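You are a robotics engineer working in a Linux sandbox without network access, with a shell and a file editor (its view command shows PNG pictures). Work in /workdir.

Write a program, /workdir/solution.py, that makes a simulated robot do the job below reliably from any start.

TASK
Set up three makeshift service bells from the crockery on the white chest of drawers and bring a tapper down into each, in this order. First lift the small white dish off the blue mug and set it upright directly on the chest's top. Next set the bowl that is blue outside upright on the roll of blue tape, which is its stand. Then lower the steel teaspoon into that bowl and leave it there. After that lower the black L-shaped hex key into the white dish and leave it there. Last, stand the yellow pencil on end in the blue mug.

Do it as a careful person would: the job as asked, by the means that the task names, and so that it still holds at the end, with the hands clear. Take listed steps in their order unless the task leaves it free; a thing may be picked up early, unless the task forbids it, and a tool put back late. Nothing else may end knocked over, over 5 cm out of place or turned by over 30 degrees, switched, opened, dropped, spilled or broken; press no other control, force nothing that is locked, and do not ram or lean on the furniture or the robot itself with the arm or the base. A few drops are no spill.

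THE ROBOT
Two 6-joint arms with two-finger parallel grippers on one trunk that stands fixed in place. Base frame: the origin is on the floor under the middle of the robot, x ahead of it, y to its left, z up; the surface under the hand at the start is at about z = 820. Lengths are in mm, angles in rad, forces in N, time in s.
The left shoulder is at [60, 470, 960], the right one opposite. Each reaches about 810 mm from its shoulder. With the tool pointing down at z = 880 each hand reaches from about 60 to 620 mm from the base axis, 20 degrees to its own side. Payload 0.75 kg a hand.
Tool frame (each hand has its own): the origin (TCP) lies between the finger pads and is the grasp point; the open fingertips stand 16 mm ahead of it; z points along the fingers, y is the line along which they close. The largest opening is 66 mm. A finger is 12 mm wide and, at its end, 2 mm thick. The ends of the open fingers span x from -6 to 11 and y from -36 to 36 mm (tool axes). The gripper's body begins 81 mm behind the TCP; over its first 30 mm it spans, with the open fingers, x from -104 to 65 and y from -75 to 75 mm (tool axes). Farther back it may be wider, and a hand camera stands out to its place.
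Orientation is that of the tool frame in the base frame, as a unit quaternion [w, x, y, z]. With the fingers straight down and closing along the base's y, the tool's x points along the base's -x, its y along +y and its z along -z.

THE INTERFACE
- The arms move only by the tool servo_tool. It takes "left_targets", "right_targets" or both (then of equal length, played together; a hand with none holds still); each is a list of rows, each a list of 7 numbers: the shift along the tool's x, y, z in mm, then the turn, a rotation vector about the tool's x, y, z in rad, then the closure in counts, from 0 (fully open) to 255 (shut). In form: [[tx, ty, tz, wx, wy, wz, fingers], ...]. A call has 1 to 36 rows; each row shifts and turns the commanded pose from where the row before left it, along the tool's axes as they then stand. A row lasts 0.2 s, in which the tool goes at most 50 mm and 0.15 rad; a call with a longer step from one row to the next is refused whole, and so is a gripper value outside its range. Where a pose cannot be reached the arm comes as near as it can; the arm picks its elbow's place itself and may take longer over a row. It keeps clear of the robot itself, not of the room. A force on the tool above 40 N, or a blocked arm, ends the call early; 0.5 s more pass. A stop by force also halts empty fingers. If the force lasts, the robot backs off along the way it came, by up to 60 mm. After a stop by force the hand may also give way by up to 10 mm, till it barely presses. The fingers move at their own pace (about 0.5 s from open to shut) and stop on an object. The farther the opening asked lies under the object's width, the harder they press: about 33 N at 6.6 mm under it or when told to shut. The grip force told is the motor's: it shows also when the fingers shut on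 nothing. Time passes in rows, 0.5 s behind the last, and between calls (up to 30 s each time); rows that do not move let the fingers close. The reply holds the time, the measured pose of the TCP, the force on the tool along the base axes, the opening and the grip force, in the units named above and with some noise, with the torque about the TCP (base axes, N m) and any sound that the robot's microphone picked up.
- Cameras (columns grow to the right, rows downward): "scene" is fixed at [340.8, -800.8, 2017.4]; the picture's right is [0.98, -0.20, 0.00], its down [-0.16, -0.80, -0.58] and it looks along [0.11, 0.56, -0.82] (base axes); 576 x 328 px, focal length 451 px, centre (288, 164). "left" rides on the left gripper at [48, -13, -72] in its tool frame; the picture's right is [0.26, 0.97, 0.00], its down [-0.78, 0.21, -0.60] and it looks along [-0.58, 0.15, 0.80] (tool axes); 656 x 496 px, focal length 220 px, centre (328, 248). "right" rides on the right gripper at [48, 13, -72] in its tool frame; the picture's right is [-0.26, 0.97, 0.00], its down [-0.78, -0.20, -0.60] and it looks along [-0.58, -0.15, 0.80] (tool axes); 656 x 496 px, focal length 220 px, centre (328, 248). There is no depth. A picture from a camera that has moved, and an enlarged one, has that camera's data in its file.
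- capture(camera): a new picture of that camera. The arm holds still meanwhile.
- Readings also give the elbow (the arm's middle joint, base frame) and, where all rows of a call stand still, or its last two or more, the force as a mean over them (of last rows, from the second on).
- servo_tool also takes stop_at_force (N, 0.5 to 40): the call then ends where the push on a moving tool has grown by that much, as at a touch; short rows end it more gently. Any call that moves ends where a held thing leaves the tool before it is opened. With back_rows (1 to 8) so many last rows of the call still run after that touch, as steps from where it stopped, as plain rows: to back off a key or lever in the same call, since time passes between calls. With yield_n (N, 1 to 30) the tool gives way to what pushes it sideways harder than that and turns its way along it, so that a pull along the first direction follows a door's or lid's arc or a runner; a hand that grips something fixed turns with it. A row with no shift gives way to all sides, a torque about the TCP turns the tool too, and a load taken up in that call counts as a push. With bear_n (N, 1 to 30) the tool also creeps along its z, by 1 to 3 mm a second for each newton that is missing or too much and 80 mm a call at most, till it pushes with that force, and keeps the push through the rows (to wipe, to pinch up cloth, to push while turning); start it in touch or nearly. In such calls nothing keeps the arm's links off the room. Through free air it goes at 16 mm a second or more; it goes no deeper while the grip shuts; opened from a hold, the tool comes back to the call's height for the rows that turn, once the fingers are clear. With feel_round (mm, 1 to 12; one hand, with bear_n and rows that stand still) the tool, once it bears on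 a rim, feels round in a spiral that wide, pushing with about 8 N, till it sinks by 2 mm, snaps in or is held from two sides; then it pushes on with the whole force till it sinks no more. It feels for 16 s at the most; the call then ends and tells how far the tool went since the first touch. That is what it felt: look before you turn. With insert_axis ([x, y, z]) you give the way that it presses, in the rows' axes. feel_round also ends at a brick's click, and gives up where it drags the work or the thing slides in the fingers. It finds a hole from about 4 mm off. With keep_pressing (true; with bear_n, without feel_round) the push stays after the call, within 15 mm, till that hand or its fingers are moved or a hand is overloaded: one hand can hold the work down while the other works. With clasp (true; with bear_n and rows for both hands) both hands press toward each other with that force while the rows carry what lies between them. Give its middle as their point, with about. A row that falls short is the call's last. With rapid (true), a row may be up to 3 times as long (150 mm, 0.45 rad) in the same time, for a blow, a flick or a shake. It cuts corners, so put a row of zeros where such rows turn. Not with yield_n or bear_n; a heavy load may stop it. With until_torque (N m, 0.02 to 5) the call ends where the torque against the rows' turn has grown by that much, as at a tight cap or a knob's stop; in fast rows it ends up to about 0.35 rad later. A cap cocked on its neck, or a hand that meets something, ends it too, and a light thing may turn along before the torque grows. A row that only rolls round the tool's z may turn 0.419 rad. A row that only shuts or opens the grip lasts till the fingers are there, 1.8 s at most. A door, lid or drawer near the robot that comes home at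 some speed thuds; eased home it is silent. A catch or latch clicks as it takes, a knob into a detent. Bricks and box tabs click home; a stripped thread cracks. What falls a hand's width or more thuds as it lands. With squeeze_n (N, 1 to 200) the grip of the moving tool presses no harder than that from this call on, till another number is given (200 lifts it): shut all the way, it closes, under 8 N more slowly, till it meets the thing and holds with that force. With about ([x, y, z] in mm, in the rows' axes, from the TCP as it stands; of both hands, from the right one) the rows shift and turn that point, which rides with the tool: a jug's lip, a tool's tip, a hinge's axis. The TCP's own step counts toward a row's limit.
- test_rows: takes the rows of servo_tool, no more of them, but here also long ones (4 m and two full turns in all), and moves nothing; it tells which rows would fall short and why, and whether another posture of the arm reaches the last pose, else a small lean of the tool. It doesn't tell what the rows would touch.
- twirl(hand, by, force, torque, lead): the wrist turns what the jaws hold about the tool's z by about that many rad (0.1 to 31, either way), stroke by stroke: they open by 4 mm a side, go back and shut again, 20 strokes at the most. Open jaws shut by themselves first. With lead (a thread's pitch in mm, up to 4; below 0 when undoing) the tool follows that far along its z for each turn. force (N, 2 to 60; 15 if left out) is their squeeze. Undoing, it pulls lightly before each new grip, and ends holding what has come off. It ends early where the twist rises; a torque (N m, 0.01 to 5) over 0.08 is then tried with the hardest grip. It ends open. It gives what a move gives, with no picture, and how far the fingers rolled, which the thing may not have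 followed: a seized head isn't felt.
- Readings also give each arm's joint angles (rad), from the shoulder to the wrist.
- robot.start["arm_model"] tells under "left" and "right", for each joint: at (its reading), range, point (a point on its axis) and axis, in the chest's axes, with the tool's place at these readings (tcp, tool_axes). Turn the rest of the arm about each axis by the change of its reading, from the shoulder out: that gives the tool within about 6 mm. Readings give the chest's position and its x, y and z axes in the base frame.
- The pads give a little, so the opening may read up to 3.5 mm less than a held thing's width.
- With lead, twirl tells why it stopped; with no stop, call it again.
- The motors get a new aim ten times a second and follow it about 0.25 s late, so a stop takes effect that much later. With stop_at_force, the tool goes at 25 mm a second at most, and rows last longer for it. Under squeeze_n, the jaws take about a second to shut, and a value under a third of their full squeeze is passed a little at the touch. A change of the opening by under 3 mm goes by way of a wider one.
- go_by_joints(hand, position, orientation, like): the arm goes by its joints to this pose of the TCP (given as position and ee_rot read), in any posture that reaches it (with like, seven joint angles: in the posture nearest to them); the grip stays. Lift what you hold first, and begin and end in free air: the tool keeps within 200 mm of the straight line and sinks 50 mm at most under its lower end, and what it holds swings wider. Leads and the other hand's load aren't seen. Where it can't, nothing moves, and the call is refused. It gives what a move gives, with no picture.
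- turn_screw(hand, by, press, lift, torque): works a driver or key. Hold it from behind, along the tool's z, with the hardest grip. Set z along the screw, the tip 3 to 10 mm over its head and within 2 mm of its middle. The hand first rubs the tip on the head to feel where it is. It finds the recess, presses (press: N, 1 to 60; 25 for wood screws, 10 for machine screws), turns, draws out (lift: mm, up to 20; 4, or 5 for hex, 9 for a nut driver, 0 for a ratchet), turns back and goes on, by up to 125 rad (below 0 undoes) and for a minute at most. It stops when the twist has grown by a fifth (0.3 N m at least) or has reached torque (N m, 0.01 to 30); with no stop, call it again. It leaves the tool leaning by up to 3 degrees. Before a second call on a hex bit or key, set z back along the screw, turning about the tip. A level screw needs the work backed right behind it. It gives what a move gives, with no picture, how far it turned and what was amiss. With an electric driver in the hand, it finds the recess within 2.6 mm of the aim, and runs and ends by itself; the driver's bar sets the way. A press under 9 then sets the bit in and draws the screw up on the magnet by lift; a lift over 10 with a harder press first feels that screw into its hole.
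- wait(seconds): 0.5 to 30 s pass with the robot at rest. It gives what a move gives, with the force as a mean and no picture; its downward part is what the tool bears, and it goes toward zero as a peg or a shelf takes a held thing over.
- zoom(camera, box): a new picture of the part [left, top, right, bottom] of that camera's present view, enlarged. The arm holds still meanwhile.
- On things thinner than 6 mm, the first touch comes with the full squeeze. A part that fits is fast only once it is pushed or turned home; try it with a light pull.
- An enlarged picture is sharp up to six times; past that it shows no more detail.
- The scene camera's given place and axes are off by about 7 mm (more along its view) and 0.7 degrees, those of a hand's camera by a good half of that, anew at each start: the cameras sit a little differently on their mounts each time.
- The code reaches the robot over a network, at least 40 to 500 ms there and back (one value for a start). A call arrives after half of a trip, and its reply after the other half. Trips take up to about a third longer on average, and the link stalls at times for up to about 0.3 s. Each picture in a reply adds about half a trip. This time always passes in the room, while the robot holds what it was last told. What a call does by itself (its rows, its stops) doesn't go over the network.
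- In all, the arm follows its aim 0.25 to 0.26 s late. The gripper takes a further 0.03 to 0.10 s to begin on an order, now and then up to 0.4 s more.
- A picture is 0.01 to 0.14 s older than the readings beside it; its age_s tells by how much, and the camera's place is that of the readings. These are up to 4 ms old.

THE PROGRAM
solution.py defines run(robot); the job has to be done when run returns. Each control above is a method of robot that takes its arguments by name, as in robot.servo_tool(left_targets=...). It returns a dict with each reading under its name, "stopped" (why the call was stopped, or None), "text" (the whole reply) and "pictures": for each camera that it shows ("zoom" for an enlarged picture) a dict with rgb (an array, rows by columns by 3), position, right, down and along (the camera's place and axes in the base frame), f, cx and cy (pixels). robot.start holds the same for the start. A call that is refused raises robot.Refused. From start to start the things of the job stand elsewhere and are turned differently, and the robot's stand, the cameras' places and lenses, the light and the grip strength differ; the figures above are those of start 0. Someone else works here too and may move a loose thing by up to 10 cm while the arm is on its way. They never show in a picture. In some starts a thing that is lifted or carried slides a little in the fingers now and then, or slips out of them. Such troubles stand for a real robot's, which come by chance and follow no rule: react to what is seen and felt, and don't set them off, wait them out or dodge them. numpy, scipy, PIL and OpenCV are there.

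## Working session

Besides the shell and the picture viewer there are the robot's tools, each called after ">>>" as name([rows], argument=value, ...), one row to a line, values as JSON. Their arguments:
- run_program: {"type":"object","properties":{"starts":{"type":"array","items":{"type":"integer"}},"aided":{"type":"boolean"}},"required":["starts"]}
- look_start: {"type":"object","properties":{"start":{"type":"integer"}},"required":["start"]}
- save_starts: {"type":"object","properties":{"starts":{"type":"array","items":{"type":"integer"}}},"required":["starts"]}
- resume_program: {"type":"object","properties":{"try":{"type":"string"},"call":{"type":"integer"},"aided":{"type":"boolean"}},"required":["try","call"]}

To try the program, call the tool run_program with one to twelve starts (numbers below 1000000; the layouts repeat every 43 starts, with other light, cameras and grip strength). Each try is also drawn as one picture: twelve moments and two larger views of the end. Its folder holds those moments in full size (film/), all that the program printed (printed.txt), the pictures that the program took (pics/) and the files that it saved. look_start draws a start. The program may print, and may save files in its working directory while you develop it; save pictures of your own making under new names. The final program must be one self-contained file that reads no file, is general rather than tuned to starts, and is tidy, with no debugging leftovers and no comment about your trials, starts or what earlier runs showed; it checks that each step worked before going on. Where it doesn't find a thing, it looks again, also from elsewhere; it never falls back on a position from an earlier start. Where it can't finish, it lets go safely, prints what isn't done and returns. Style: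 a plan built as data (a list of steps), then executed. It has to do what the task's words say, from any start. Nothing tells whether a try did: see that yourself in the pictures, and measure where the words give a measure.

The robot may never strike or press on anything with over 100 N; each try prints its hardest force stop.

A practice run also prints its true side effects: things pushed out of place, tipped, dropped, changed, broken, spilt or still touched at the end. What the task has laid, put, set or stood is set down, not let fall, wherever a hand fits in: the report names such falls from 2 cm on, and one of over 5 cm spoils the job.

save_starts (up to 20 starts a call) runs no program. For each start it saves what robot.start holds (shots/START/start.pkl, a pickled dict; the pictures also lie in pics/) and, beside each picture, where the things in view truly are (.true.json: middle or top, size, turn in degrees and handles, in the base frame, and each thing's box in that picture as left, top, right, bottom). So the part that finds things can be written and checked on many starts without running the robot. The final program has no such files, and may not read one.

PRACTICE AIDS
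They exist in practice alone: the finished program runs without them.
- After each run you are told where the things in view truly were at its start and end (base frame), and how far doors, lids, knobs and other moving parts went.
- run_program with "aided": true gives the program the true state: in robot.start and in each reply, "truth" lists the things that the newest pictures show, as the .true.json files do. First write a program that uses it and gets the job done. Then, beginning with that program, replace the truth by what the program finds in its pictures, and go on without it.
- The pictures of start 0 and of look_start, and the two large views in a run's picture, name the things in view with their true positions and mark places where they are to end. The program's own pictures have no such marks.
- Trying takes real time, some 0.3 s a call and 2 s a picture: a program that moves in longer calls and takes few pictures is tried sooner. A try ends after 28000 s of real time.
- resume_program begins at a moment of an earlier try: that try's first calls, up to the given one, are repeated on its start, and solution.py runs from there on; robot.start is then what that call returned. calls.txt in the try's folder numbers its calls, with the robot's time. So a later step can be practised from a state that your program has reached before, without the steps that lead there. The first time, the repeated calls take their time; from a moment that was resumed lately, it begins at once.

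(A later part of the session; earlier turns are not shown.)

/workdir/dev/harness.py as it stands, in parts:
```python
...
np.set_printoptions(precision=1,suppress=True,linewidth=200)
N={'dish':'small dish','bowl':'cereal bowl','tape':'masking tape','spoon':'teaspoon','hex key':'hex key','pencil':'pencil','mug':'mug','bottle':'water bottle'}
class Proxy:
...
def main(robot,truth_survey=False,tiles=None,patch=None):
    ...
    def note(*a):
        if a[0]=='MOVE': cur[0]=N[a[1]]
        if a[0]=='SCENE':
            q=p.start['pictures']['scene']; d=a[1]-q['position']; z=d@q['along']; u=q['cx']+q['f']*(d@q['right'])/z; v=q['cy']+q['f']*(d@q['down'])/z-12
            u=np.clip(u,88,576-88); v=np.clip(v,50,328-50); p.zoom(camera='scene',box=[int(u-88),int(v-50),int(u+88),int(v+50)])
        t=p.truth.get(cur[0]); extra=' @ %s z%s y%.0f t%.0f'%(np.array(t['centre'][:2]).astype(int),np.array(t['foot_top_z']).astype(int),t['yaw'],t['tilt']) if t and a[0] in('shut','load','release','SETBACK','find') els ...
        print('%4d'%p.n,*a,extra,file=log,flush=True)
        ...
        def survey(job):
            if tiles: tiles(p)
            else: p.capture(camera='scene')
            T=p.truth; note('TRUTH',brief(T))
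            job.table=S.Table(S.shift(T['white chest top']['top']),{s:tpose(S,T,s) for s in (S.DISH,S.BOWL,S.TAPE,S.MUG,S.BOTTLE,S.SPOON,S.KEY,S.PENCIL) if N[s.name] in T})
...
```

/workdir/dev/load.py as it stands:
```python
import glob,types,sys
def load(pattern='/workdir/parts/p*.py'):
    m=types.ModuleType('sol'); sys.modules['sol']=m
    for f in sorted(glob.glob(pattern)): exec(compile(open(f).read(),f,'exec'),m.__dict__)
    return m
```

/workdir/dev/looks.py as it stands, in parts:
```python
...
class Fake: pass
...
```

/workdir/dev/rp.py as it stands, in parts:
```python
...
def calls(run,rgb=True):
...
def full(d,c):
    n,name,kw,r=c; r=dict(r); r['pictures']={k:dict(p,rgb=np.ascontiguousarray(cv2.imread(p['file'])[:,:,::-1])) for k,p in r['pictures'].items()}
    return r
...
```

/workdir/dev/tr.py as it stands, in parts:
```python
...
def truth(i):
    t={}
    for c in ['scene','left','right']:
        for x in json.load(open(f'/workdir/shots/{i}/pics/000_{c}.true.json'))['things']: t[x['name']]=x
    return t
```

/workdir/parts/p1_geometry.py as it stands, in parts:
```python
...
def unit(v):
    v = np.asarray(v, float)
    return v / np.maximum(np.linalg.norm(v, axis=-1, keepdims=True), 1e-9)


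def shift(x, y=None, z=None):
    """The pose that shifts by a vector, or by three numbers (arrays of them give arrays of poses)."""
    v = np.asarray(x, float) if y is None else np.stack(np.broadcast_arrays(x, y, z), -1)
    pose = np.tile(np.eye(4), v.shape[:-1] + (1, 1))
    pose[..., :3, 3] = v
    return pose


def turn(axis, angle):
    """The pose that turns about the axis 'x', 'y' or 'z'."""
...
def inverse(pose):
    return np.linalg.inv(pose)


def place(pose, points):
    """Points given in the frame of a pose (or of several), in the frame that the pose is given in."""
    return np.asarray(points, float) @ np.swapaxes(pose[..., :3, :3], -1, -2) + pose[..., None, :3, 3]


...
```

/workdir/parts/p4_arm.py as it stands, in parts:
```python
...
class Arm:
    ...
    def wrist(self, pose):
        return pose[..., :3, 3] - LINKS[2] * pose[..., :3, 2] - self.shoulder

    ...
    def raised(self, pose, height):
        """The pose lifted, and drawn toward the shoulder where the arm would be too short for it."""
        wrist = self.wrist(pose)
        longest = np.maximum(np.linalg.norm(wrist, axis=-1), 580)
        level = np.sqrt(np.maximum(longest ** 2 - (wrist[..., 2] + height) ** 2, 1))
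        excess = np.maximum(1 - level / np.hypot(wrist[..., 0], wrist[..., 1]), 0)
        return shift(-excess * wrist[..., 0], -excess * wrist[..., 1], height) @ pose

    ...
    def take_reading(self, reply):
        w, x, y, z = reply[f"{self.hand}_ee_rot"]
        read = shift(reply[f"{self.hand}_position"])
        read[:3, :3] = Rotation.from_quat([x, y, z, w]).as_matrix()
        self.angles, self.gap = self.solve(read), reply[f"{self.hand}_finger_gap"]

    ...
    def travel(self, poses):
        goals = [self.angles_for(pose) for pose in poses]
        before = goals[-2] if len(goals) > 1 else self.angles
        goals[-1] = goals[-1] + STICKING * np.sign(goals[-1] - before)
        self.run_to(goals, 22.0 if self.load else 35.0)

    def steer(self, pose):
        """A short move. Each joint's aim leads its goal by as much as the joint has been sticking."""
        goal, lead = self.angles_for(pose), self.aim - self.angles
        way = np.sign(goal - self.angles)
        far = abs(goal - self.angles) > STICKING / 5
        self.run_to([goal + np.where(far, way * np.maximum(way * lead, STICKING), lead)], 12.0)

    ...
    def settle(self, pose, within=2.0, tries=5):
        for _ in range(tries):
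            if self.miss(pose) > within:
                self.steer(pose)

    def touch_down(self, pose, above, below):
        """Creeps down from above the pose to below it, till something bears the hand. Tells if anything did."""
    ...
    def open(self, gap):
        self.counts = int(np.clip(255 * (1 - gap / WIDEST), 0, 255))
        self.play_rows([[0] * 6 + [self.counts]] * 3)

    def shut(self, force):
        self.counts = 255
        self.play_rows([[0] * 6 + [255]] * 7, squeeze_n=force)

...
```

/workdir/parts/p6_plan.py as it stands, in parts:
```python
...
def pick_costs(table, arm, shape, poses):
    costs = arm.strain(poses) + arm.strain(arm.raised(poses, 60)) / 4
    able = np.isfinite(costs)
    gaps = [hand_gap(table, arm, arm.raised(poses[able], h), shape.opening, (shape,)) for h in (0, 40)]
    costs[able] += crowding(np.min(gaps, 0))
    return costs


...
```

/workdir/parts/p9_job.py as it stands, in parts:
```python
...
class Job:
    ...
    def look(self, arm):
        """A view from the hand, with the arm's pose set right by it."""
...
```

```bash
cd /workdir; for i in 0 1 3 4 5 6 9 12; do echo "== $i"; awk '/MOVE/{p=($3=="bowl")} p' runs/009_start$i/notes.txt | grep -v -e TRUTH -e 'locate True' -e SCENE -e 'find bowl' -e grasp | cut -c1-140 | head -26; done
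```

```text
== 0
  43 MOVE bowl left 0.5 None tilt 32 
  60 shut 9.9 [ 0.4 -0.6 -3.   0.1  0.1 -0.6]  @ [623  66] z[820 889] y-61 t0
  62 load bowl 0.95 0.59 0.96 [-1.6 -0.1 -6.5 -0.7 -0.7  1.4] gap 9.9  @ [620  68] z[836 914] y-60 t3
  64 load bowl 0.90 0.59 0.96 [ 0.1 -0.4 -0.3  0.2  0.1  0.2] gap 9.9  @ [663 279] z[855 932] y-47 t2
  64 find tape 0.00 0.00 0.00 [2. 2. 0. 0. 0. 0.]  @ [663 279] z[855 932] y-47 t2
  66 load bowl 0.93 0.59 0.96 [-0.  -0.1 -0.1  0.  -0.   0. ] gap 9.9  @ [668 279] z[866 936] y-46 t0
  76 touch [4.  3.5 3.  2.6 2.5] 
  77 release [-0.4 -0.2  2.3 -0.4  0.3  0.5]  @ [669 278] z[834 907] y-45 t1
== 1
  43 MOVE bowl right 3.3 [496.  85. 820.] tilt 41 
  58 shut 9.8 [-1.7  1.3 -3.6  0.   0.6  0.2]  @ [652 -94] z[820 889] y-175 t0
  60 load bowl 1.00 0.22 0.92 [ 3.3 -1.6 -1.  -0.1 -2.  -3.9] gap 9.8  @ [645 -99] z[832 908] y-176 t3
  61 SETBACK the right arm stopped: stopped in row 3 (right hand): the force on the tool passed its limit at 40 N (the readings are from aft
  67 MOVE bowl right 2.8 [496.  85. 820.] tilt 41 
  82 shut 9.5 [ 0.6 -0.2 -2.9  0.5 -0.1 -0.2]  @ [ 624 -111] z[813 902] y-167 t6
  84 load bowl 0.86 0.56 0.96 [-4.3 -5.5 -6.5  5.1 -0.6  0.5] gap 9.5  @ [ 623 -112] z[842 926] y-169 t4
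  88 load bowl 0.41 0.50 0.84 [ 1.5  2.8  2.2 -1.9  3.1 -2.3] gap 4.2  @ [514  79] z[821 953] y165 t20
  91 load bowl 0.40 0.51 0.80 [ 1.3 -1.4 -5.3  0.7 -1.4 -0.3] gap 3.7  @ [506  82] z[802 926] y166 t18
 104 touch [13.5 12.5 11.8 10.7  8.4  8.   7.3  7.1] 
 105 release [ 9.3 -6.4  6.3  1.2 -0.8 -2. ]  @ [514  83] z[815 898] y163 t4
 111 MOVE bowl left 0.0 None tilt 12 
 127 shut 8.9 [-0.1  0.2 -1.1  0.4  0.   0.1]  @ [513  77] z[820 888] y160 t0
 129 load bowl 0.96 0.60 0.96 [-0.5 -4.9  2.8  5.3 -0.4  0.4] gap 9.4  @ [509  82] z[828 921] y161 t8
 131 load bowl 0.98 0.58 0.96 [ 0.7  1.2  1.6 -0.4  0.3  0. ] gap 9.4  @ [574 277] z[864 941] y-120 t3
 131 find tape 1.00 0.17 0.60 [-0.  0.  0.  0.  0. -0.]  @ [574 277] z[864 941] y-120 t3
 133 load bowl 0.98 0.58 0.96 [ 0.1  0.2  0.3 -0.   0.  -0. ] gap 9.4  @ [572 278] z[870 943] y-119 t1
 143 touch [ 5.   3.4 -0.1 -1.4 -2.  -3.2 -3.5] 
 144 release [ 0.6  2.2 -4.1  0.2  0.3  0.3]  @ [573 279] z[833 910] y-119 t3
== 3
  50 MOVE bowl left 0.5 None tilt 32 
  63 shut 9.5 [-0.   1.6 -3.  -0.1 -0.1  0. ]  @ [582  28] z[819 891] y174 t1
  65 load bowl 0.31 0.59 0.80 [ -2.8  10.3 -12.6  -7.6  -5.2  -4.9] gap 3.0  @ [580  27] z[811 905] y176 t8
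  67 locate False [ 0.5  0.   0.1 -1.8  1.6 -1.6] [6.8 1.9 1.2] 
  67 load bowl 1.00 0.54 0.96 [-12.8 -12.5  16.5   7.3  -1.4   3.6] gap 3.0  @ [638 300] z[829 927] y-120 t10
  67 find tape 0.12 0.09 0.60 [-7.9 11.7  0.   0.   0.  -0. ]  @ [638 300] z[829 927] y-120 t10
  69 load bowl 1.00 0.54 0.96 [-0.1  0.3  1.8  0.   0.2 -0.1] gap 3.0  @ [646 303] z[869 937] y-120 t0
  80 touch [10.5  9.9  9.1  7.6  6.8  6.   5.1] 
  81 release [ 2.2 -0.6  4.5  0.2 -0.7 -0.2]  @ [651 301] z[837 923] y-120 t6
== 4
  45 MOVE bowl right 1.9 None tilt 51 
  60 shut 6.6 [ 0.6 -0.1 -1.5 -0.8 -0.2  0.5]  @ [ 614 -109] z[808 910] y-95 t9
  62 load bowl 0.99 0.52 0.97 [-11.5  -8.3   6.1   0.6   4.6   5.9] gap 4.9  @ [ 611 -107] z[817 901] y-94 t6
  66 load bowl 0.51 0.49 0.97 [15.9 -4.9 13.9  5.  13.7  1.8] gap 4.6  @ [457 180] z[838 965] y-14 t17
  66 find tape 0.00 0.00 0.00 [-12. -12.   0.   0.   0.   0.]  @ [457 180] z[838 965] y-14 t17
  70 SETBACK the right arm stopped: stopped in row 3 (right hand): the force on the tool passed its limit at 40 N (the readings are from aft
  76 MOVE bowl left 0.0 None tilt 12 
  81 SETBACK the bowl is not where it was  @ [468 175] z[816 934] y-13 t15
  87 MOVE bowl left 0.0 None tilt 12 
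  90 SETBACK the bowl is not where it was  @ [468 175] z[816 934] y-13 t15
  96 MOVE bowl left 0.0 None tilt 12 
  99 SETBACK the bowl is not where it was  @ [468 175] z[816 934] y-13 t15
== 5
  48 MOVE bowl right 1.6 None tilt 51 
  62 shut 10.5 [-0.7 -0.2 -2.2  0.  -0.  -0.3]  @ [ 631 -134] z[810 909] y-147 t9
  64 load bowl 0.77 0.61 0.96 [ 1.3 -5.3 -2.4  6.5  7.5 -0. ] gap 9.8  @ [ 632 -132] z[825 921] y-151 t8
  68 load bowl 0.46 0.53 0.96 [12.2  5.5 11.  -4.3 11.7 -1.7] gap 4.0  @ [570  83] z[833 963] y172 t21
  68 find tape 0.00 0.00 0.00 [-12. -12.   0.   0.   0.   0.]  @ [570  83] z[833 963] y172 t21
  71 SETBACK the right arm stopped: stopped in row 4 (right hand): the force on the tool passed its limit at 40 N (the readings are from aft
  78 MOVE bowl left 0.1 None tilt 12 
  83 SETBACK the bowl is not where it was  @ [569  89] z[811 944] y172 t24
  90 MOVE bowl left 0.1 None tilt 12 
  93 SETBACK the bowl is not where it was  @ [569  89] z[811 944] y172 t24
 100 MOVE bowl left 0.1 None tilt 12 
 103 SETBACK the bowl is not where it was  @ [569  89] z[811 944] y172 t24
== 6
  45 MOVE bowl right 0.8 None tilt 32 
  57 shut 10.0 [ 0.8  0.4  0.6  0.   0.2 -0.3]  @ [ 642 -124] z[818 892] y-16 t2
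  59 load bowl 1.00 0.22 0.96 [ 0.3  2.8 -2.1 -2.  -0.3 -1. ] gap 10.0  @ [ 637 -125] z[838 908] y-16 t1
  61 load bowl 1.00 0.22 0.96 [-0.1 -0.1  0.5  0.   0.2  0. ] gap 10.0  @ [490  89] z[876 948] y-16 t1
  61 find tape 0.00 0.00 0.00 [-12. -12.   0.   0.   0.   0.]  @ [490  89] z[876 948] y-16 t1
  66 load bowl 1.00 0.22 0.96 [-0.2  0.7 -0.6 -0.4 -0.4 -0.2] gap 10.0  @ [491  91] z[864 934] y-16 t1
  68 SETBACK the right arm stopped: stopped in row 2 (right hand): the force on the tool passed its limit at 40 N (the readings are from aft
  74 MOVE bowl left 0.0 None tilt 12 
  87 shut 4.7 [ 0.6 -0.7 -1.8 -0.6  0.1 -0.4]  @ [496  94] z[833 909] y-13 t3
  89 locate False [-0.1 -0.3  0.1 -1.3 -2.4 -2.3] [-6.4  3.6 -3.3] 
  89 load bowl 0.75 0.21 0.96 [16.  -8.2 -5.6  5.4 12.9 -0.9] gap 4.3  @ [494 101] z[846 941] y-11 t8
  91 load bowl 0.52 0.26 0.96 [-6.5  7.5 10.8 -5.  -3.8 -0.2] gap 4.3  @ [499 114] z[837 957] y6 t18
  91 find tape 0.00 0.00 0.00 [-10.  10.   0.   0.   0.   0.]  @ [499 114] z[837 957] y6 t18
  93 load bowl 0.48 0.22 0.96 [ 1.   1.4  3.4 -1.   0.7 -0.1] gap 4.3  @ [502 111] z[837 959] y7 t17
 101 touch [13.9 12.5 11.1 10.3 10.2] 
 102 release [ 2.8  0.5  9.8 -0.3 -0.6 -0.1]  @ [509 109] z[819 939] y8 t15
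== 9
  46 MOVE bowl left 2.3 None tilt 51 
  63 shut 10.3 [-2.2 -1.1 -3.6  0.1  0.6 -0.4]  @ [627 -46] z[810 908] y159 t10
  64 SETBACK the left arm stopped: stopped in row 4 (left hand): the force on the tool passed its limit at 40 N (the readings are from after
  70 MOVE bowl left 1.8 None tilt 51 
  85 shut 9.4 [-1.  -0.7 -1.9  0.  -0.1  0. ]  @ [614 -47] z[809 909] y144 t9
  87 load bowl 0.96 0.56 0.96 [-4.2 -0.1 -0.  -3.4  6.2  3.9] gap 9.2  @ [614 -44] z[819 906] y145 t5
  88 SETBACK the left arm stopped: stopped in row 2 (left hand): the force on the tool passed its limit at 40 N (the readings are from after
  94 MOVE bowl left 1.5 None tilt 41 
 112 shut 10.3 [ 0.4 -1.8 -0.5 -0.4 -0.1  0.2]  @ [615 -31] z[816 905] y153 t6
 113 SETBACK the left arm stopped: stopped in row 4 (left hand): the force on the tool passed its limit at 40 N (the readings are from after
 119 MOVE bowl left 1.2 None tilt 41 
 138 shut 11.1 [-1.1  0.1 -4.4 -0.1  0.3  0.3]  @ [607 -15] z[816 897] y162 t5
 140 load bowl 0.95 0.22 0.96 [-0.5 -1.7 -6.9  4.1  3.7 -1.4] gap 11.0  @ [606 -14] z[842 923] y162 t4
 142 load bowl 0.42 0.59 0.97 [ -7.1  14.1  10.3 -10.   -0.7  -6.3] gap 4.4  @ [575 189] z[826 943] y137 t14
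 142 find tape 0.00 0.00 0.00 [-12. -12.   0.   0.   0.   0.]  @ [575 189] z[826 943] y137 t14
 146 load bowl 0.61 0.34 0.96 [-4.6  6.6  5.4 -5.6 -2.3 -3.1] gap 4.1  @ [577 190] z[834 935] y137 t10
 164 no touch [13.4 13.  11.7 10.9  9.   7.9  6.4  5.   3.   1.7 -1.7 -2.7 -6.3] 
 164 release [  4.4 -11.5  -6.3  -2.4  -3.1  -1.7]  @ [592 184] z[814 944] y136 t19
== 12
  48 MOVE bowl right 2.6 [556.   5. 820.] tilt 32 
  69 shut 9.3 [ 1.5  0.1  1.4  0.1 -0.1 -0.1]  @ [645 -74] z[820 888] y172 t0
  71 locate False [ 0.8  0.   0.1 -3.9  0.5  3.5] [-1.1  9.4  0.7] 
  71 load bowl 0.93 0.22 0.94 [ 3.9 -3.   4.8  3.  -0.4 -3. ] gap 9.4  @ [639 -75] z[823 909] y172 t6
  73 locate False [ 0.8  0.   0.1 -3.9  0.5  3.5] [-1.1  9.4  0.7] 
  73 load bowl 0.99 0.22 0.94 [-0.3 -0.4  0.1  0.2 -0.2 -0.1] gap 9.4  @ [554   0] z[835 914] y178 t3
  75 locate False [ 0.8  0.   0.1 -3.9  0.5  3.5] [-1.1  9.4  0.7] 
  75 load bowl 0.91 0.22 0.94 [-0.7 -0.1  0.6  0.1 -0.4  0.1] gap 9.4  @ [555   4] z[847 916] y178 t0
  85 touch [3.6 2.5 1.6 1.2 0.6] 
  86 release [ 0.4 -3.1  0.2 -0.6  0.4 -0.3]  @ [557   0] z[819 891] y177 t2
  92 MOVE bowl left 0.5 None tilt 32 
 106 shut 9.6 [-1.4 -0.7 -0.8  0.4  0.4 -0.2]  @ [554  -1] z[819 890] y175 t1
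 108 load bowl 0.99 0.59 0.96 [-1.4  1.1 -2.3 -1.1  0.2  1. ] gap 9.6  @ [551   3] z[836 912] y174 t2
 110 load bowl 0.98 0.59 0.96 [ 0.   0.3  1.  -0.   0.2 -0. ] gap 9.6  @ [519 221] z[864 942] y-92 t3
 110 find tape 0.00 0.00 0.00 [-6.  8.  0.  0.  0.  0.]  @ [519 221] z[864 942] y-92 t3
 112 load bowl 0.98 0.59 0.96 [-0. -0.  0.  0.  0.  0.] gap 9.7  @ [522 224] z[870 938] y-91 t0
 129 no touch [  9.9   9.5   7.9   7.7   5.2   4.7   3.5  -1.5  -6.4  -8.1 -10.6 -11.3 -11.9] 
 129 release [  3.6   1.4 -11.9   0.3  -1.6   0.5]  @ [527 228] z[820 931] y-89 t17
```

```bash
cd /workdir; cat > /tmp/a.py <<'E'
import sys; sys.path.insert(0,'dev'); from looks import *
rows=[]
for i in(0,1,2,3,4,5,6,7,9,10,11,12):
    d,C=calls(f'009_start{i}'); f=Fake(); f.start=full(d,C[0]); arms={h:S.Arm(f,h) for h in('left','right')}
    for n,name,kw,r in C:
        if name!='servo_tool': continue
        h='left' if 'left_targets' in kw else 'right'; a=arms[h]; q0=a.angles; D0=np.linalg.norm(a.wrist(a.pose)); a.take_reading(r); D=np.linalg.norm(a.wrist(a.pose)); F=np.array(r[h+'_ft_force'])
        rows.append((D,np.linalg.norm(F)))
        if r['stopped']: print(i,n,h,'D %.0f->%.0f'%(D0,D),np.degrees(a.angles-q0),'F',F,len(kw[h+'_targets']),np.array(kw[h+'_targets'][1][:3]),r['stopped'][45:400] if i==1 else '')
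rows=np.array(rows)
for lo in range(480,600,10):
    k=(rows[:,0]>=lo)&(rows[:,0]<lo+10)
    if k.any(): print(lo,k.sum(),np.percentile(rows[k,1],[50,90,100]))
E
python3 /tmp/a.py
cat > dev/exp_bowl.py <<'E'
import numpy as np
def patch(cases):
  def p(S,px,note):
    from harness import brief
    DEG=S.DEG
    def grasp(heading,side,tilt,depth,dflare,k):
        r=np.interp(68-depth,S.BOWL.section[4:,1],S.BOWL.section[4:,0]); flare=np.arctan2(73.3-r,depth)+dflare*DEG
        yaw=k*depth*np.tan(tilt*DEG)/73*side
        return S.turn('z',heading)@S.shift(r,0,68-depth)@S.turn('z',yaw)@S.turn('y',flare)@S.turn('z',side*np.pi/2)@S.turn('y',np.pi+tilt*DEG)@S.shift(-S.FINGERTIP)
    def run(job):
        for a in job.arms: a.travel([a.home])
        job.survey(); arm=job.arms[0]; B=S.BOWL; arm.open(66)
        arm.travel([S.shift(365,140,1135)@S.turn('z',-.8)@S.turn('y',np.pi-.25)]); job.look(arm); home=job.table.things[B][:3,3].copy()
        def tb():
            t=px.truth['cereal bowl']; return np.array(t['centre']),t['tilt'],t['yaw']
        for tilt,depth,dfl,k,force in cases:
            try:
                c,t,_=tb(); P=S.shift(c[0],c[1],820); job.table.things[B]=P
                G=np.array([P@grasp(h*DEG,s,tilt,depth,dfl,k) for h in range(0,360,10) for s in(1,-1)]); cost=S.pick_costs(job.table,arm,B,G)+np.linalg.norm(arm.wrist(G),axis=1)/300; g=G[cost.argmin()]
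                if not np.isfinite(cost.min()): note('R',tilt,depth,'infeasible'); continue
                job.go(arm,arm.raised(g,depth+30)); job.look(arm); arm.open(36); arm.steer(arm.raised(g,20)); arm.steer(arm.raised(g,8)); arm.settle(g); y0=tb()[2]; arm.shut(force)
                hold=S.inverse(g)@P; arm.load=(B,hold); out=['R t%d d%d f%d k%.1f N%d D%.0f:'%(tilt,depth,dfl,k,force,np.linalg.norm(arm.wrist(g))),'gap %.1f t%.0f y%.0f'%(arm.gap,tb()[1],(tb()[2]-y0+180)%360-180)]
                def st():
                    c,t,_=tb(); out.append('| %.1f t%.0f'%(arm.gap,t)+' '+str(np.rint(S.place(S.inverse(arm.pose),[c])[0]-S.place(hold,[(0,0,34)])[0]).astype(int)))
                up=arm.raised(g,60); arm.travel([up]); st()
                w=S.unit(arm.wrist(g)*[1,1,0]); arm.travel([S.shift(-w*70)@up,S.shift(np.cross(w,S.UP)*40)@S.shift(-w*30)@up,up]); px.wait(seconds=8); st()
                note(*out)
                e=S.shift(home-P[:3,3])@g; arm.travel([arm.raised(e,30)]); arm.steer(arm.raised(e,16)); arm.touch_down(e,12,10)
            except S.Setback as e: note('R',tilt,depth,str(e)[:60])
            arm.load=None; arm.open(40); arm.travel([arm.raised(arm.pose,depth+40)])
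    S.Job.run=run
  return p
E
cat > solution.py <<'E'
import os; os.environ['OMP_NUM_THREADS']='1'; os.environ['OPENBLAS_NUM_THREADS']='1'
import sys; sys.path.insert(0,'/workdir/dev')
import harness,exp_bowl
C={21:[(0,d,f,0,200) for d,f in((10,0),(16,0),(22,0),(28,0),(34,0),(40,0),(22,6),(22,-6),(34,6))],
   64:[(t,d,0,k,200) for t,d,k in((-30,16,.5),(-30,22,.5),(-30,28,.5),(-30,34,.5),(30,22,.5),(30,30,.5),(-30,28,-.5),(-30,28,1))],
   30:[(t,d,0,k,200) for t,d,k in((-45,14,.5),(-45,20,.5),(-45,26,.5),(-45,32,.5),(45,20,.5),(45,28,.5),(-45,26,-.5),(-45,26,1))]}
def run(robot): harness.main(robot,True,None,exp_bowl.patch(C[int(os.getcwd().split('start')[-1])]))
E
```

```text
1 61 right D 587->586 [ 0.4 -0.2  0.7 -1.9  3.2  1.9] F [ 2.1  0.6 -1. ] 14 [ 4.3 20.7  2.8] he tool passed its limit at 40 N (the readings are from after the stop); the commanded pose is now the measured one
4 70 right D 588->587 [ 0.  -0.   0.7 -0.1 -0.7  0.2] F [-2.1 -3.5 -2. ] 3 [ 3.4  3.4 -4.4] 
5 71 right D 602->602 [-0.1  0.2 -0.9  0.8  1.1 -1.6] F [-6.5 -6.6 -3.3] 4 [ 6.4 -1.7 -7.4] 
6 68 right D 583->579 [-0.  -0.2  2.3  0.1 -2.6 -0.4] F [3.6 4.7 0.1] 2 [0 0 0] 
9 64 left D 582->582 [ 0.  -1.5  0.5  3.4  3.5 -5.1] F [-19.   14.1  -1.6] 4 [ 15.3  -3.5 -13.8] 
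9 88 left D 574->572 [ 0.1 -0.3  0.9  0.   1.1 -0.5] F [-20.3  17.   -1.5] 16 [ -3.2 -12.1  -6. ] 
9 113 left D 575->574 [ 0.  -0.8  0.8  1.   2.6 -1.6] F [-18.2  15.4  -0.3] 4 [  9.4  -1.4 -13.5] 
12 209 left D 468->527 [ -6.9   7.3 -19.6  -6.5   8.1 -87. ] F [  7.5 -10.6   1.7] 36 [-4.8  1.6 -2. ] 
480 105 [ 6.5 13.7 18.9]
490 91 [ 7.5 17.3 23.5]
500 175 [ 7.8 18.2 31.1]
510 109 [ 8.7 20.4 26.4]
520 122 [ 7.8 19.4 26.5]
530 123 [ 8.3 20.7 29.4]
540 177 [ 8.3 22.  31.4]
550 159 [ 8.2 19.6 31.4]
560 184 [10.1 24.7 33. ]
570 115 [15.5 28.5 34.6]
580 111 [15.6 30.8 36.1]
590 11 [11.9 27.9 28.4]
```

>>> run_program(starts=[21,64,30], aided=true)

```text
start 21: the program ran to its end; ended at 367 s after 208 calls; force stops 0; side effects: none; picture: runs/010_start21/film.png
truly, at the start (base frame, mm): small dish middle [470.0, -103.0, 926.0], turned 90.0 degrees; white chest top top [511.0, 200.0, 820.0], turned -90.0 degrees; cereal bowl middle [530.0, 47.0, 854.0], turned 90.0 degrees; masking tape middle [649.0, 213.0, 832.0], turned 178.0 degrees; teaspoon middle [363.0, 220.0, 827.0], turned -26.0 degrees; hex key middle [344.0, 348.0, 822.0], turned -22.0 degrees; pencil middle [362.0, 26.0, 824.0], turned 157.0 degrees; mug middle [470.0, -85.0, 867.0], turned 90.0 degrees; lid middle [470.0, 487.0, 1030.0], turned -110.0 degrees; water bottle middle [470.0, 487.0, 926.0], turned -110.0 degrees
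truly, at the end (base frame, mm): small dish middle [470.0, -103.0, 926.0], turned 90.0 degrees; white chest top top [511.0, 200.0, 820.0], turned -90.0 degrees; cereal bowl middle [532.0, 47.0, 854.0], turned 90.0 degrees; masking tape middle [649.0, 213.0, 832.0], turned 178.0 degrees; teaspoon middle [363.0, 220.0, 827.0], turned -26.0 degrees; hex key middle [344.0, 348.0, 822.0], turned -22.0 degrees; pencil middle [362.0, 26.0, 824.0], turned 157.0 degrees; mug middle [470.0, -85.0, 867.0], turned 90.0 degrees; top white chest drawer middle [445.0, 200.0, 696.0], slid to 0.0 (shut 0.0, open 343.0); water bottle middle [470.0, 487.0, 926.0], turned -110.0 degrees; lid middle [470.0, 487.0, 1030.0], turned -110.0 degrees; second white chest drawer middle [444.0, 200.0, 527.0], slid to 0.0 (shut 0.0, open 343.0)
truly, parts that move: top white chest drawer slides from 0 (shut) to 343 (open) mm: 0 at the start, 0 to 0 on the way, 0 at the end; second white chest drawer slides from 0 (shut) to 343 (open) mm: 0 at the start, 0 to 0 on the way, 0 at the end

start 64: the program ran to its end; ended at 380 s after 189 calls; force stops 0; side effects: none; picture: runs/010_start64/film.png
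truly, at the start (base frame, mm): small dish middle [470.0, -103.0, 926.0], turned 90.0 degrees; white chest top top [511.0, 200.0, 820.0], turned -90.0 degrees; cereal bowl middle [530.0, 47.0, 854.0], turned 90.0 degrees; masking tape middle [649.0, 213.0, 832.0], turned 178.0 degrees; teaspoon middle [363.0, 220.0, 827.0], turned -26.0 degrees; hex key middle [344.0, 348.0, 822.0], turned -22.0 degrees; pencil middle [362.0, 26.0, 824.0], turned 157.0 degrees; mug middle [470.0, -85.0, 867.0], turned 90.0 degrees; lid middle [470.0, 487.0, 1030.0], turned -110.0 degrees; water bottle middle [470.0, 487.0, 926.0], turned -110.0 degrees
truly, at the end (base frame, mm): small dish middle [470.0, -103.0, 926.0], turned 90.0 degrees; white chest top top [511.0, 200.0, 820.0], turned -90.0 degrees; cereal bowl middle [531.0, 36.0, 854.0], turned 91.0 degrees; masking tape middle [649.0, 213.0, 832.0], turned 178.0 degrees; teaspoon middle [363.0, 220.0, 827.0], turned -26.0 degrees; hex key middle [344.0, 348.0, 822.0], turned -22.0 degrees; pencil middle [362.0, 26.0, 824.0], turned 157.0 degrees; mug middle [470.0, -85.0, 867.0], turned 90.0 degrees; top white chest drawer middle [445.0, 200.0, 696.0], slid to 0.0 (shut 0.0, open 343.0); second white chest drawer middle [444.0, 200.0, 527.0], slid to 0.0 (shut 0.0, open 343.0); water bottle middle [470.0, 487.0, 926.0], turned -110.0 degrees
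truly, parts that move: top white chest drawer slides from 0 (shut) to 343 (open) mm: 0 at the start, 0 to 0 on the way, 0 at the end; second white chest drawer slides from 0 (shut) to 343 (open) mm: 0 at the start, 0 to 0 on the way, 0 at the end

start 30: the program ran to its end; ended at 335 s after 191 calls; force stops 0; side effects: none; picture: runs/010_start30/film.png
truly, at the start (base frame, mm): small dish middle [470.0, -81.0, 926.0], turned 90.0 degrees; white chest top top [511.0, 100.0, 820.0], turned -90.0 degrees; cereal bowl middle [530.0, 69.0, 854.0], turned 90.0 degrees; masking tape middle [611.0, 327.0, 832.0], turned -146.0 degrees; teaspoon middle [416.0, 204.0, 827.0], turned 158.0 degrees; hex key middle [379.0, 383.0, 822.0], turned 107.0 degrees; pencil middle [320.0, -117.0, 824.0], turned -61.0 degrees; mug middle [470.0, -63.0, 867.0], turned 90.0 degrees; lid middle [470.0, 509.0, 1030.0], turned -110.0 degrees; water bottle middle [470.0, 509.0, 926.0], turned -110.0 degrees
truly, at the end (base frame, mm): small dish middle [473.0, -88.0, 926.0], turned 81.0 degrees; white chest top top [511.0, 100.0, 820.0], turned -90.0 degrees; cereal bowl middle [560.0, 67.0, 854.0], turned 71.0 degrees; masking tape middle [611.0, 327.0, 832.0], turned -146.0 degrees; teaspoon middle [416.0, 204.0, 827.0], turned 158.0 degrees; hex key middle [379.0, 383.0, 822.0], turned 107.0 degrees; pencil middle [320.0, -117.0, 824.0], turned -61.0 degrees; mug middle [472.0, -68.0, 867.0], turned 87.0 degrees; top white chest drawer middle [445.0, 100.0, 696.0], slid to 0.0 (shut 0.0, open 343.0); water bottle middle [470.0, 509.0, 926.0], turned -110.0 degrees; lid middle [470.0, 509.0, 1030.0], turned -110.0 degrees; second white chest drawer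 middle [444.0, 100.0, 527.0], slid to 0.0 (shut 0.0, open 343.0)
truly, parts that move: top white chest drawer slides from 0 (shut) to 343 (open) mm: 0 at the start, 0 to 0 on the way, 0 at the end; second white chest drawer slides from 0 (shut) to 343 (open) mm: 0 at the start, 0 to 0 on the way, 0 at the end
```

```bash
cd /workdir; grep -h ' R ' runs/010_start21/notes.txt runs/010_start64/notes.txt runs/010_start30/notes.txt
```

```text
  18 R t0 d10 f0 k0.0 N200 D539: gap 3.7 t0 y0 | 3.0 t10 [-1  8  6] | 3.0 t9 [-1  8  7] 
  42 R 0 16 the left arm stopped: stopped in row 8 (left hand): the held 
  58 R t0 d22 f0 k0.0 N200 D484: gap 8.9 t2 y2 | 8.9 t5 [-2  2  5] | 8.9 t3 [-3  1  5] 
  83 R t0 d28 f0 k0.0 N200 D523: gap 9.8 t1 y0 | 9.8 t4 [1 1 7] | 9.8 t2 [0 0 8] 
 107 R t0 d34 f0 k0.0 N200 D519: gap 9.7 t0 y-1 | 9.1 t6 [1 2 7] | 22.0 t46 [-1 48 50] 
 131 R t0 d40 f0 k0.0 N200 D519: gap 10.3 t0 y0 | 8.3 t7 [-3  2  6] | 8.7 t4 [-1  0 12] 
 154 R 0 22 the left arm stopped: stopped in row 1 (left hand): the held 
 170 R t0 d22 f-6 k0.0 N200 D551: gap 11.4 t0 y2 | 10.3 t20 [-3  9 10] | 10.4 t18 [-3  8 10] 
 198 R t0 d34 f6 k0.0 N200 D498: gap 8.9 t1 y1 | 8.9 t3 [-1  0  1] | 8.9 t1 [-1 -1  1] 
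  16 R t-30 d16 f0 k0.5 N200 D498: gap 4.8 t0 y0 | 4.3 t15 [ 4 11 10] | 4.2 t14 [ 3 11 12] 
  40 R t-30 d22 f0 k0.5 N200 D498: gap 9.6 t3 y6 | 10.0 t3 [-6 -2  3] | 10.1 t1 [-7 -2  5] 
  63 R t-30 d28 f0 k0.5 N200 D501: gap 10.3 t0 y6 | 10.3 t3 [-6 -1  3] | 10.3 t2 [-7 -1  4] 
  83 R t-30 d34 f0 k0.5 N200 D492: gap 10.9 t0 y-1 | 9.4 t9 [4 2 4] | 9.1 t7 [2 3 5] 
 105 R t30 d22 f0 k0.5 N200 D488: gap 10.0 t0 y0 | 10.0 t5 [-1 -1  3] | 10.0 t4 [1 0 5] 
 128 R t30 d30 f0 k0.5 N200 D490: gap 11.4 t0 y0 | 10.4 t16 [-7 -6 11] | 10.4 t15 [-6 -6 13] 
 156 R t-30 d28 f0 k-0.5 N200 D486: gap 9.8 t1 y-5 | 10.4 t3 [ 6 -2 -5] | 10.4 t1 [ 5 -2 -4] 
 179 R t-30 d28 f0 k1.0 N200 D494: gap 10.8 t2 y-13 | 10.8 t4 [-13   3   5] | 10.8 t2 [-13   4   6] 
  16 R t-45 d14 f0 k0.5 N200 D453: gap 5.1 t0 y-3 | 4.3 t10 [-1 -7  9] | 4.4 t9 [ 0 -5  9] 
  40 R t-45 d20 f0 k0.5 N200 D461: gap 9.4 t1 y-6 | 9.4 t2 [-8  1  7] | 9.4 t1 [-7  2  7] 
  62 R t-45 d26 f0 k0.5 N200 D464: gap 10.3 t1 y-5 | 10.4 t2 [-5  2  3] | 10.4 t1 [-5  2  4] 
  83 R t-45 d32 f0 k0.5 N200 D463: gap 13.3 t1 y1 | 11.1 t18 [ 6 -7 16] | 11.1 t18 [ 6 -6 17] 
 107 R t45 d20 f0 k0.5 N200 D463: gap 11.5 t5 y4 | 10.0 t11 [7 1 8] | 10.0 t12 [ 8 -1  9] 
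 129 R t45 d28 f0 k0.5 N200 D460: gap 13.5 t5 y7 | 11.4 t20 [-9  8 12] | 11.3 t20 [-8  8 13] 
 153 R t-45 d26 f0 k-0.5 N200 D448: gap 10.6 t6 y12 | 10.5 t5 [  7   2 -10] | 10.5 t6 [  8   2 -10] 
 177 R t-45 d26 f0 k1.0 N200 D462: gap 11.7 t3 y12 | 11.7 t1 [-15  -7   8] | 11.6 t8 [-14  -6  16] 
```

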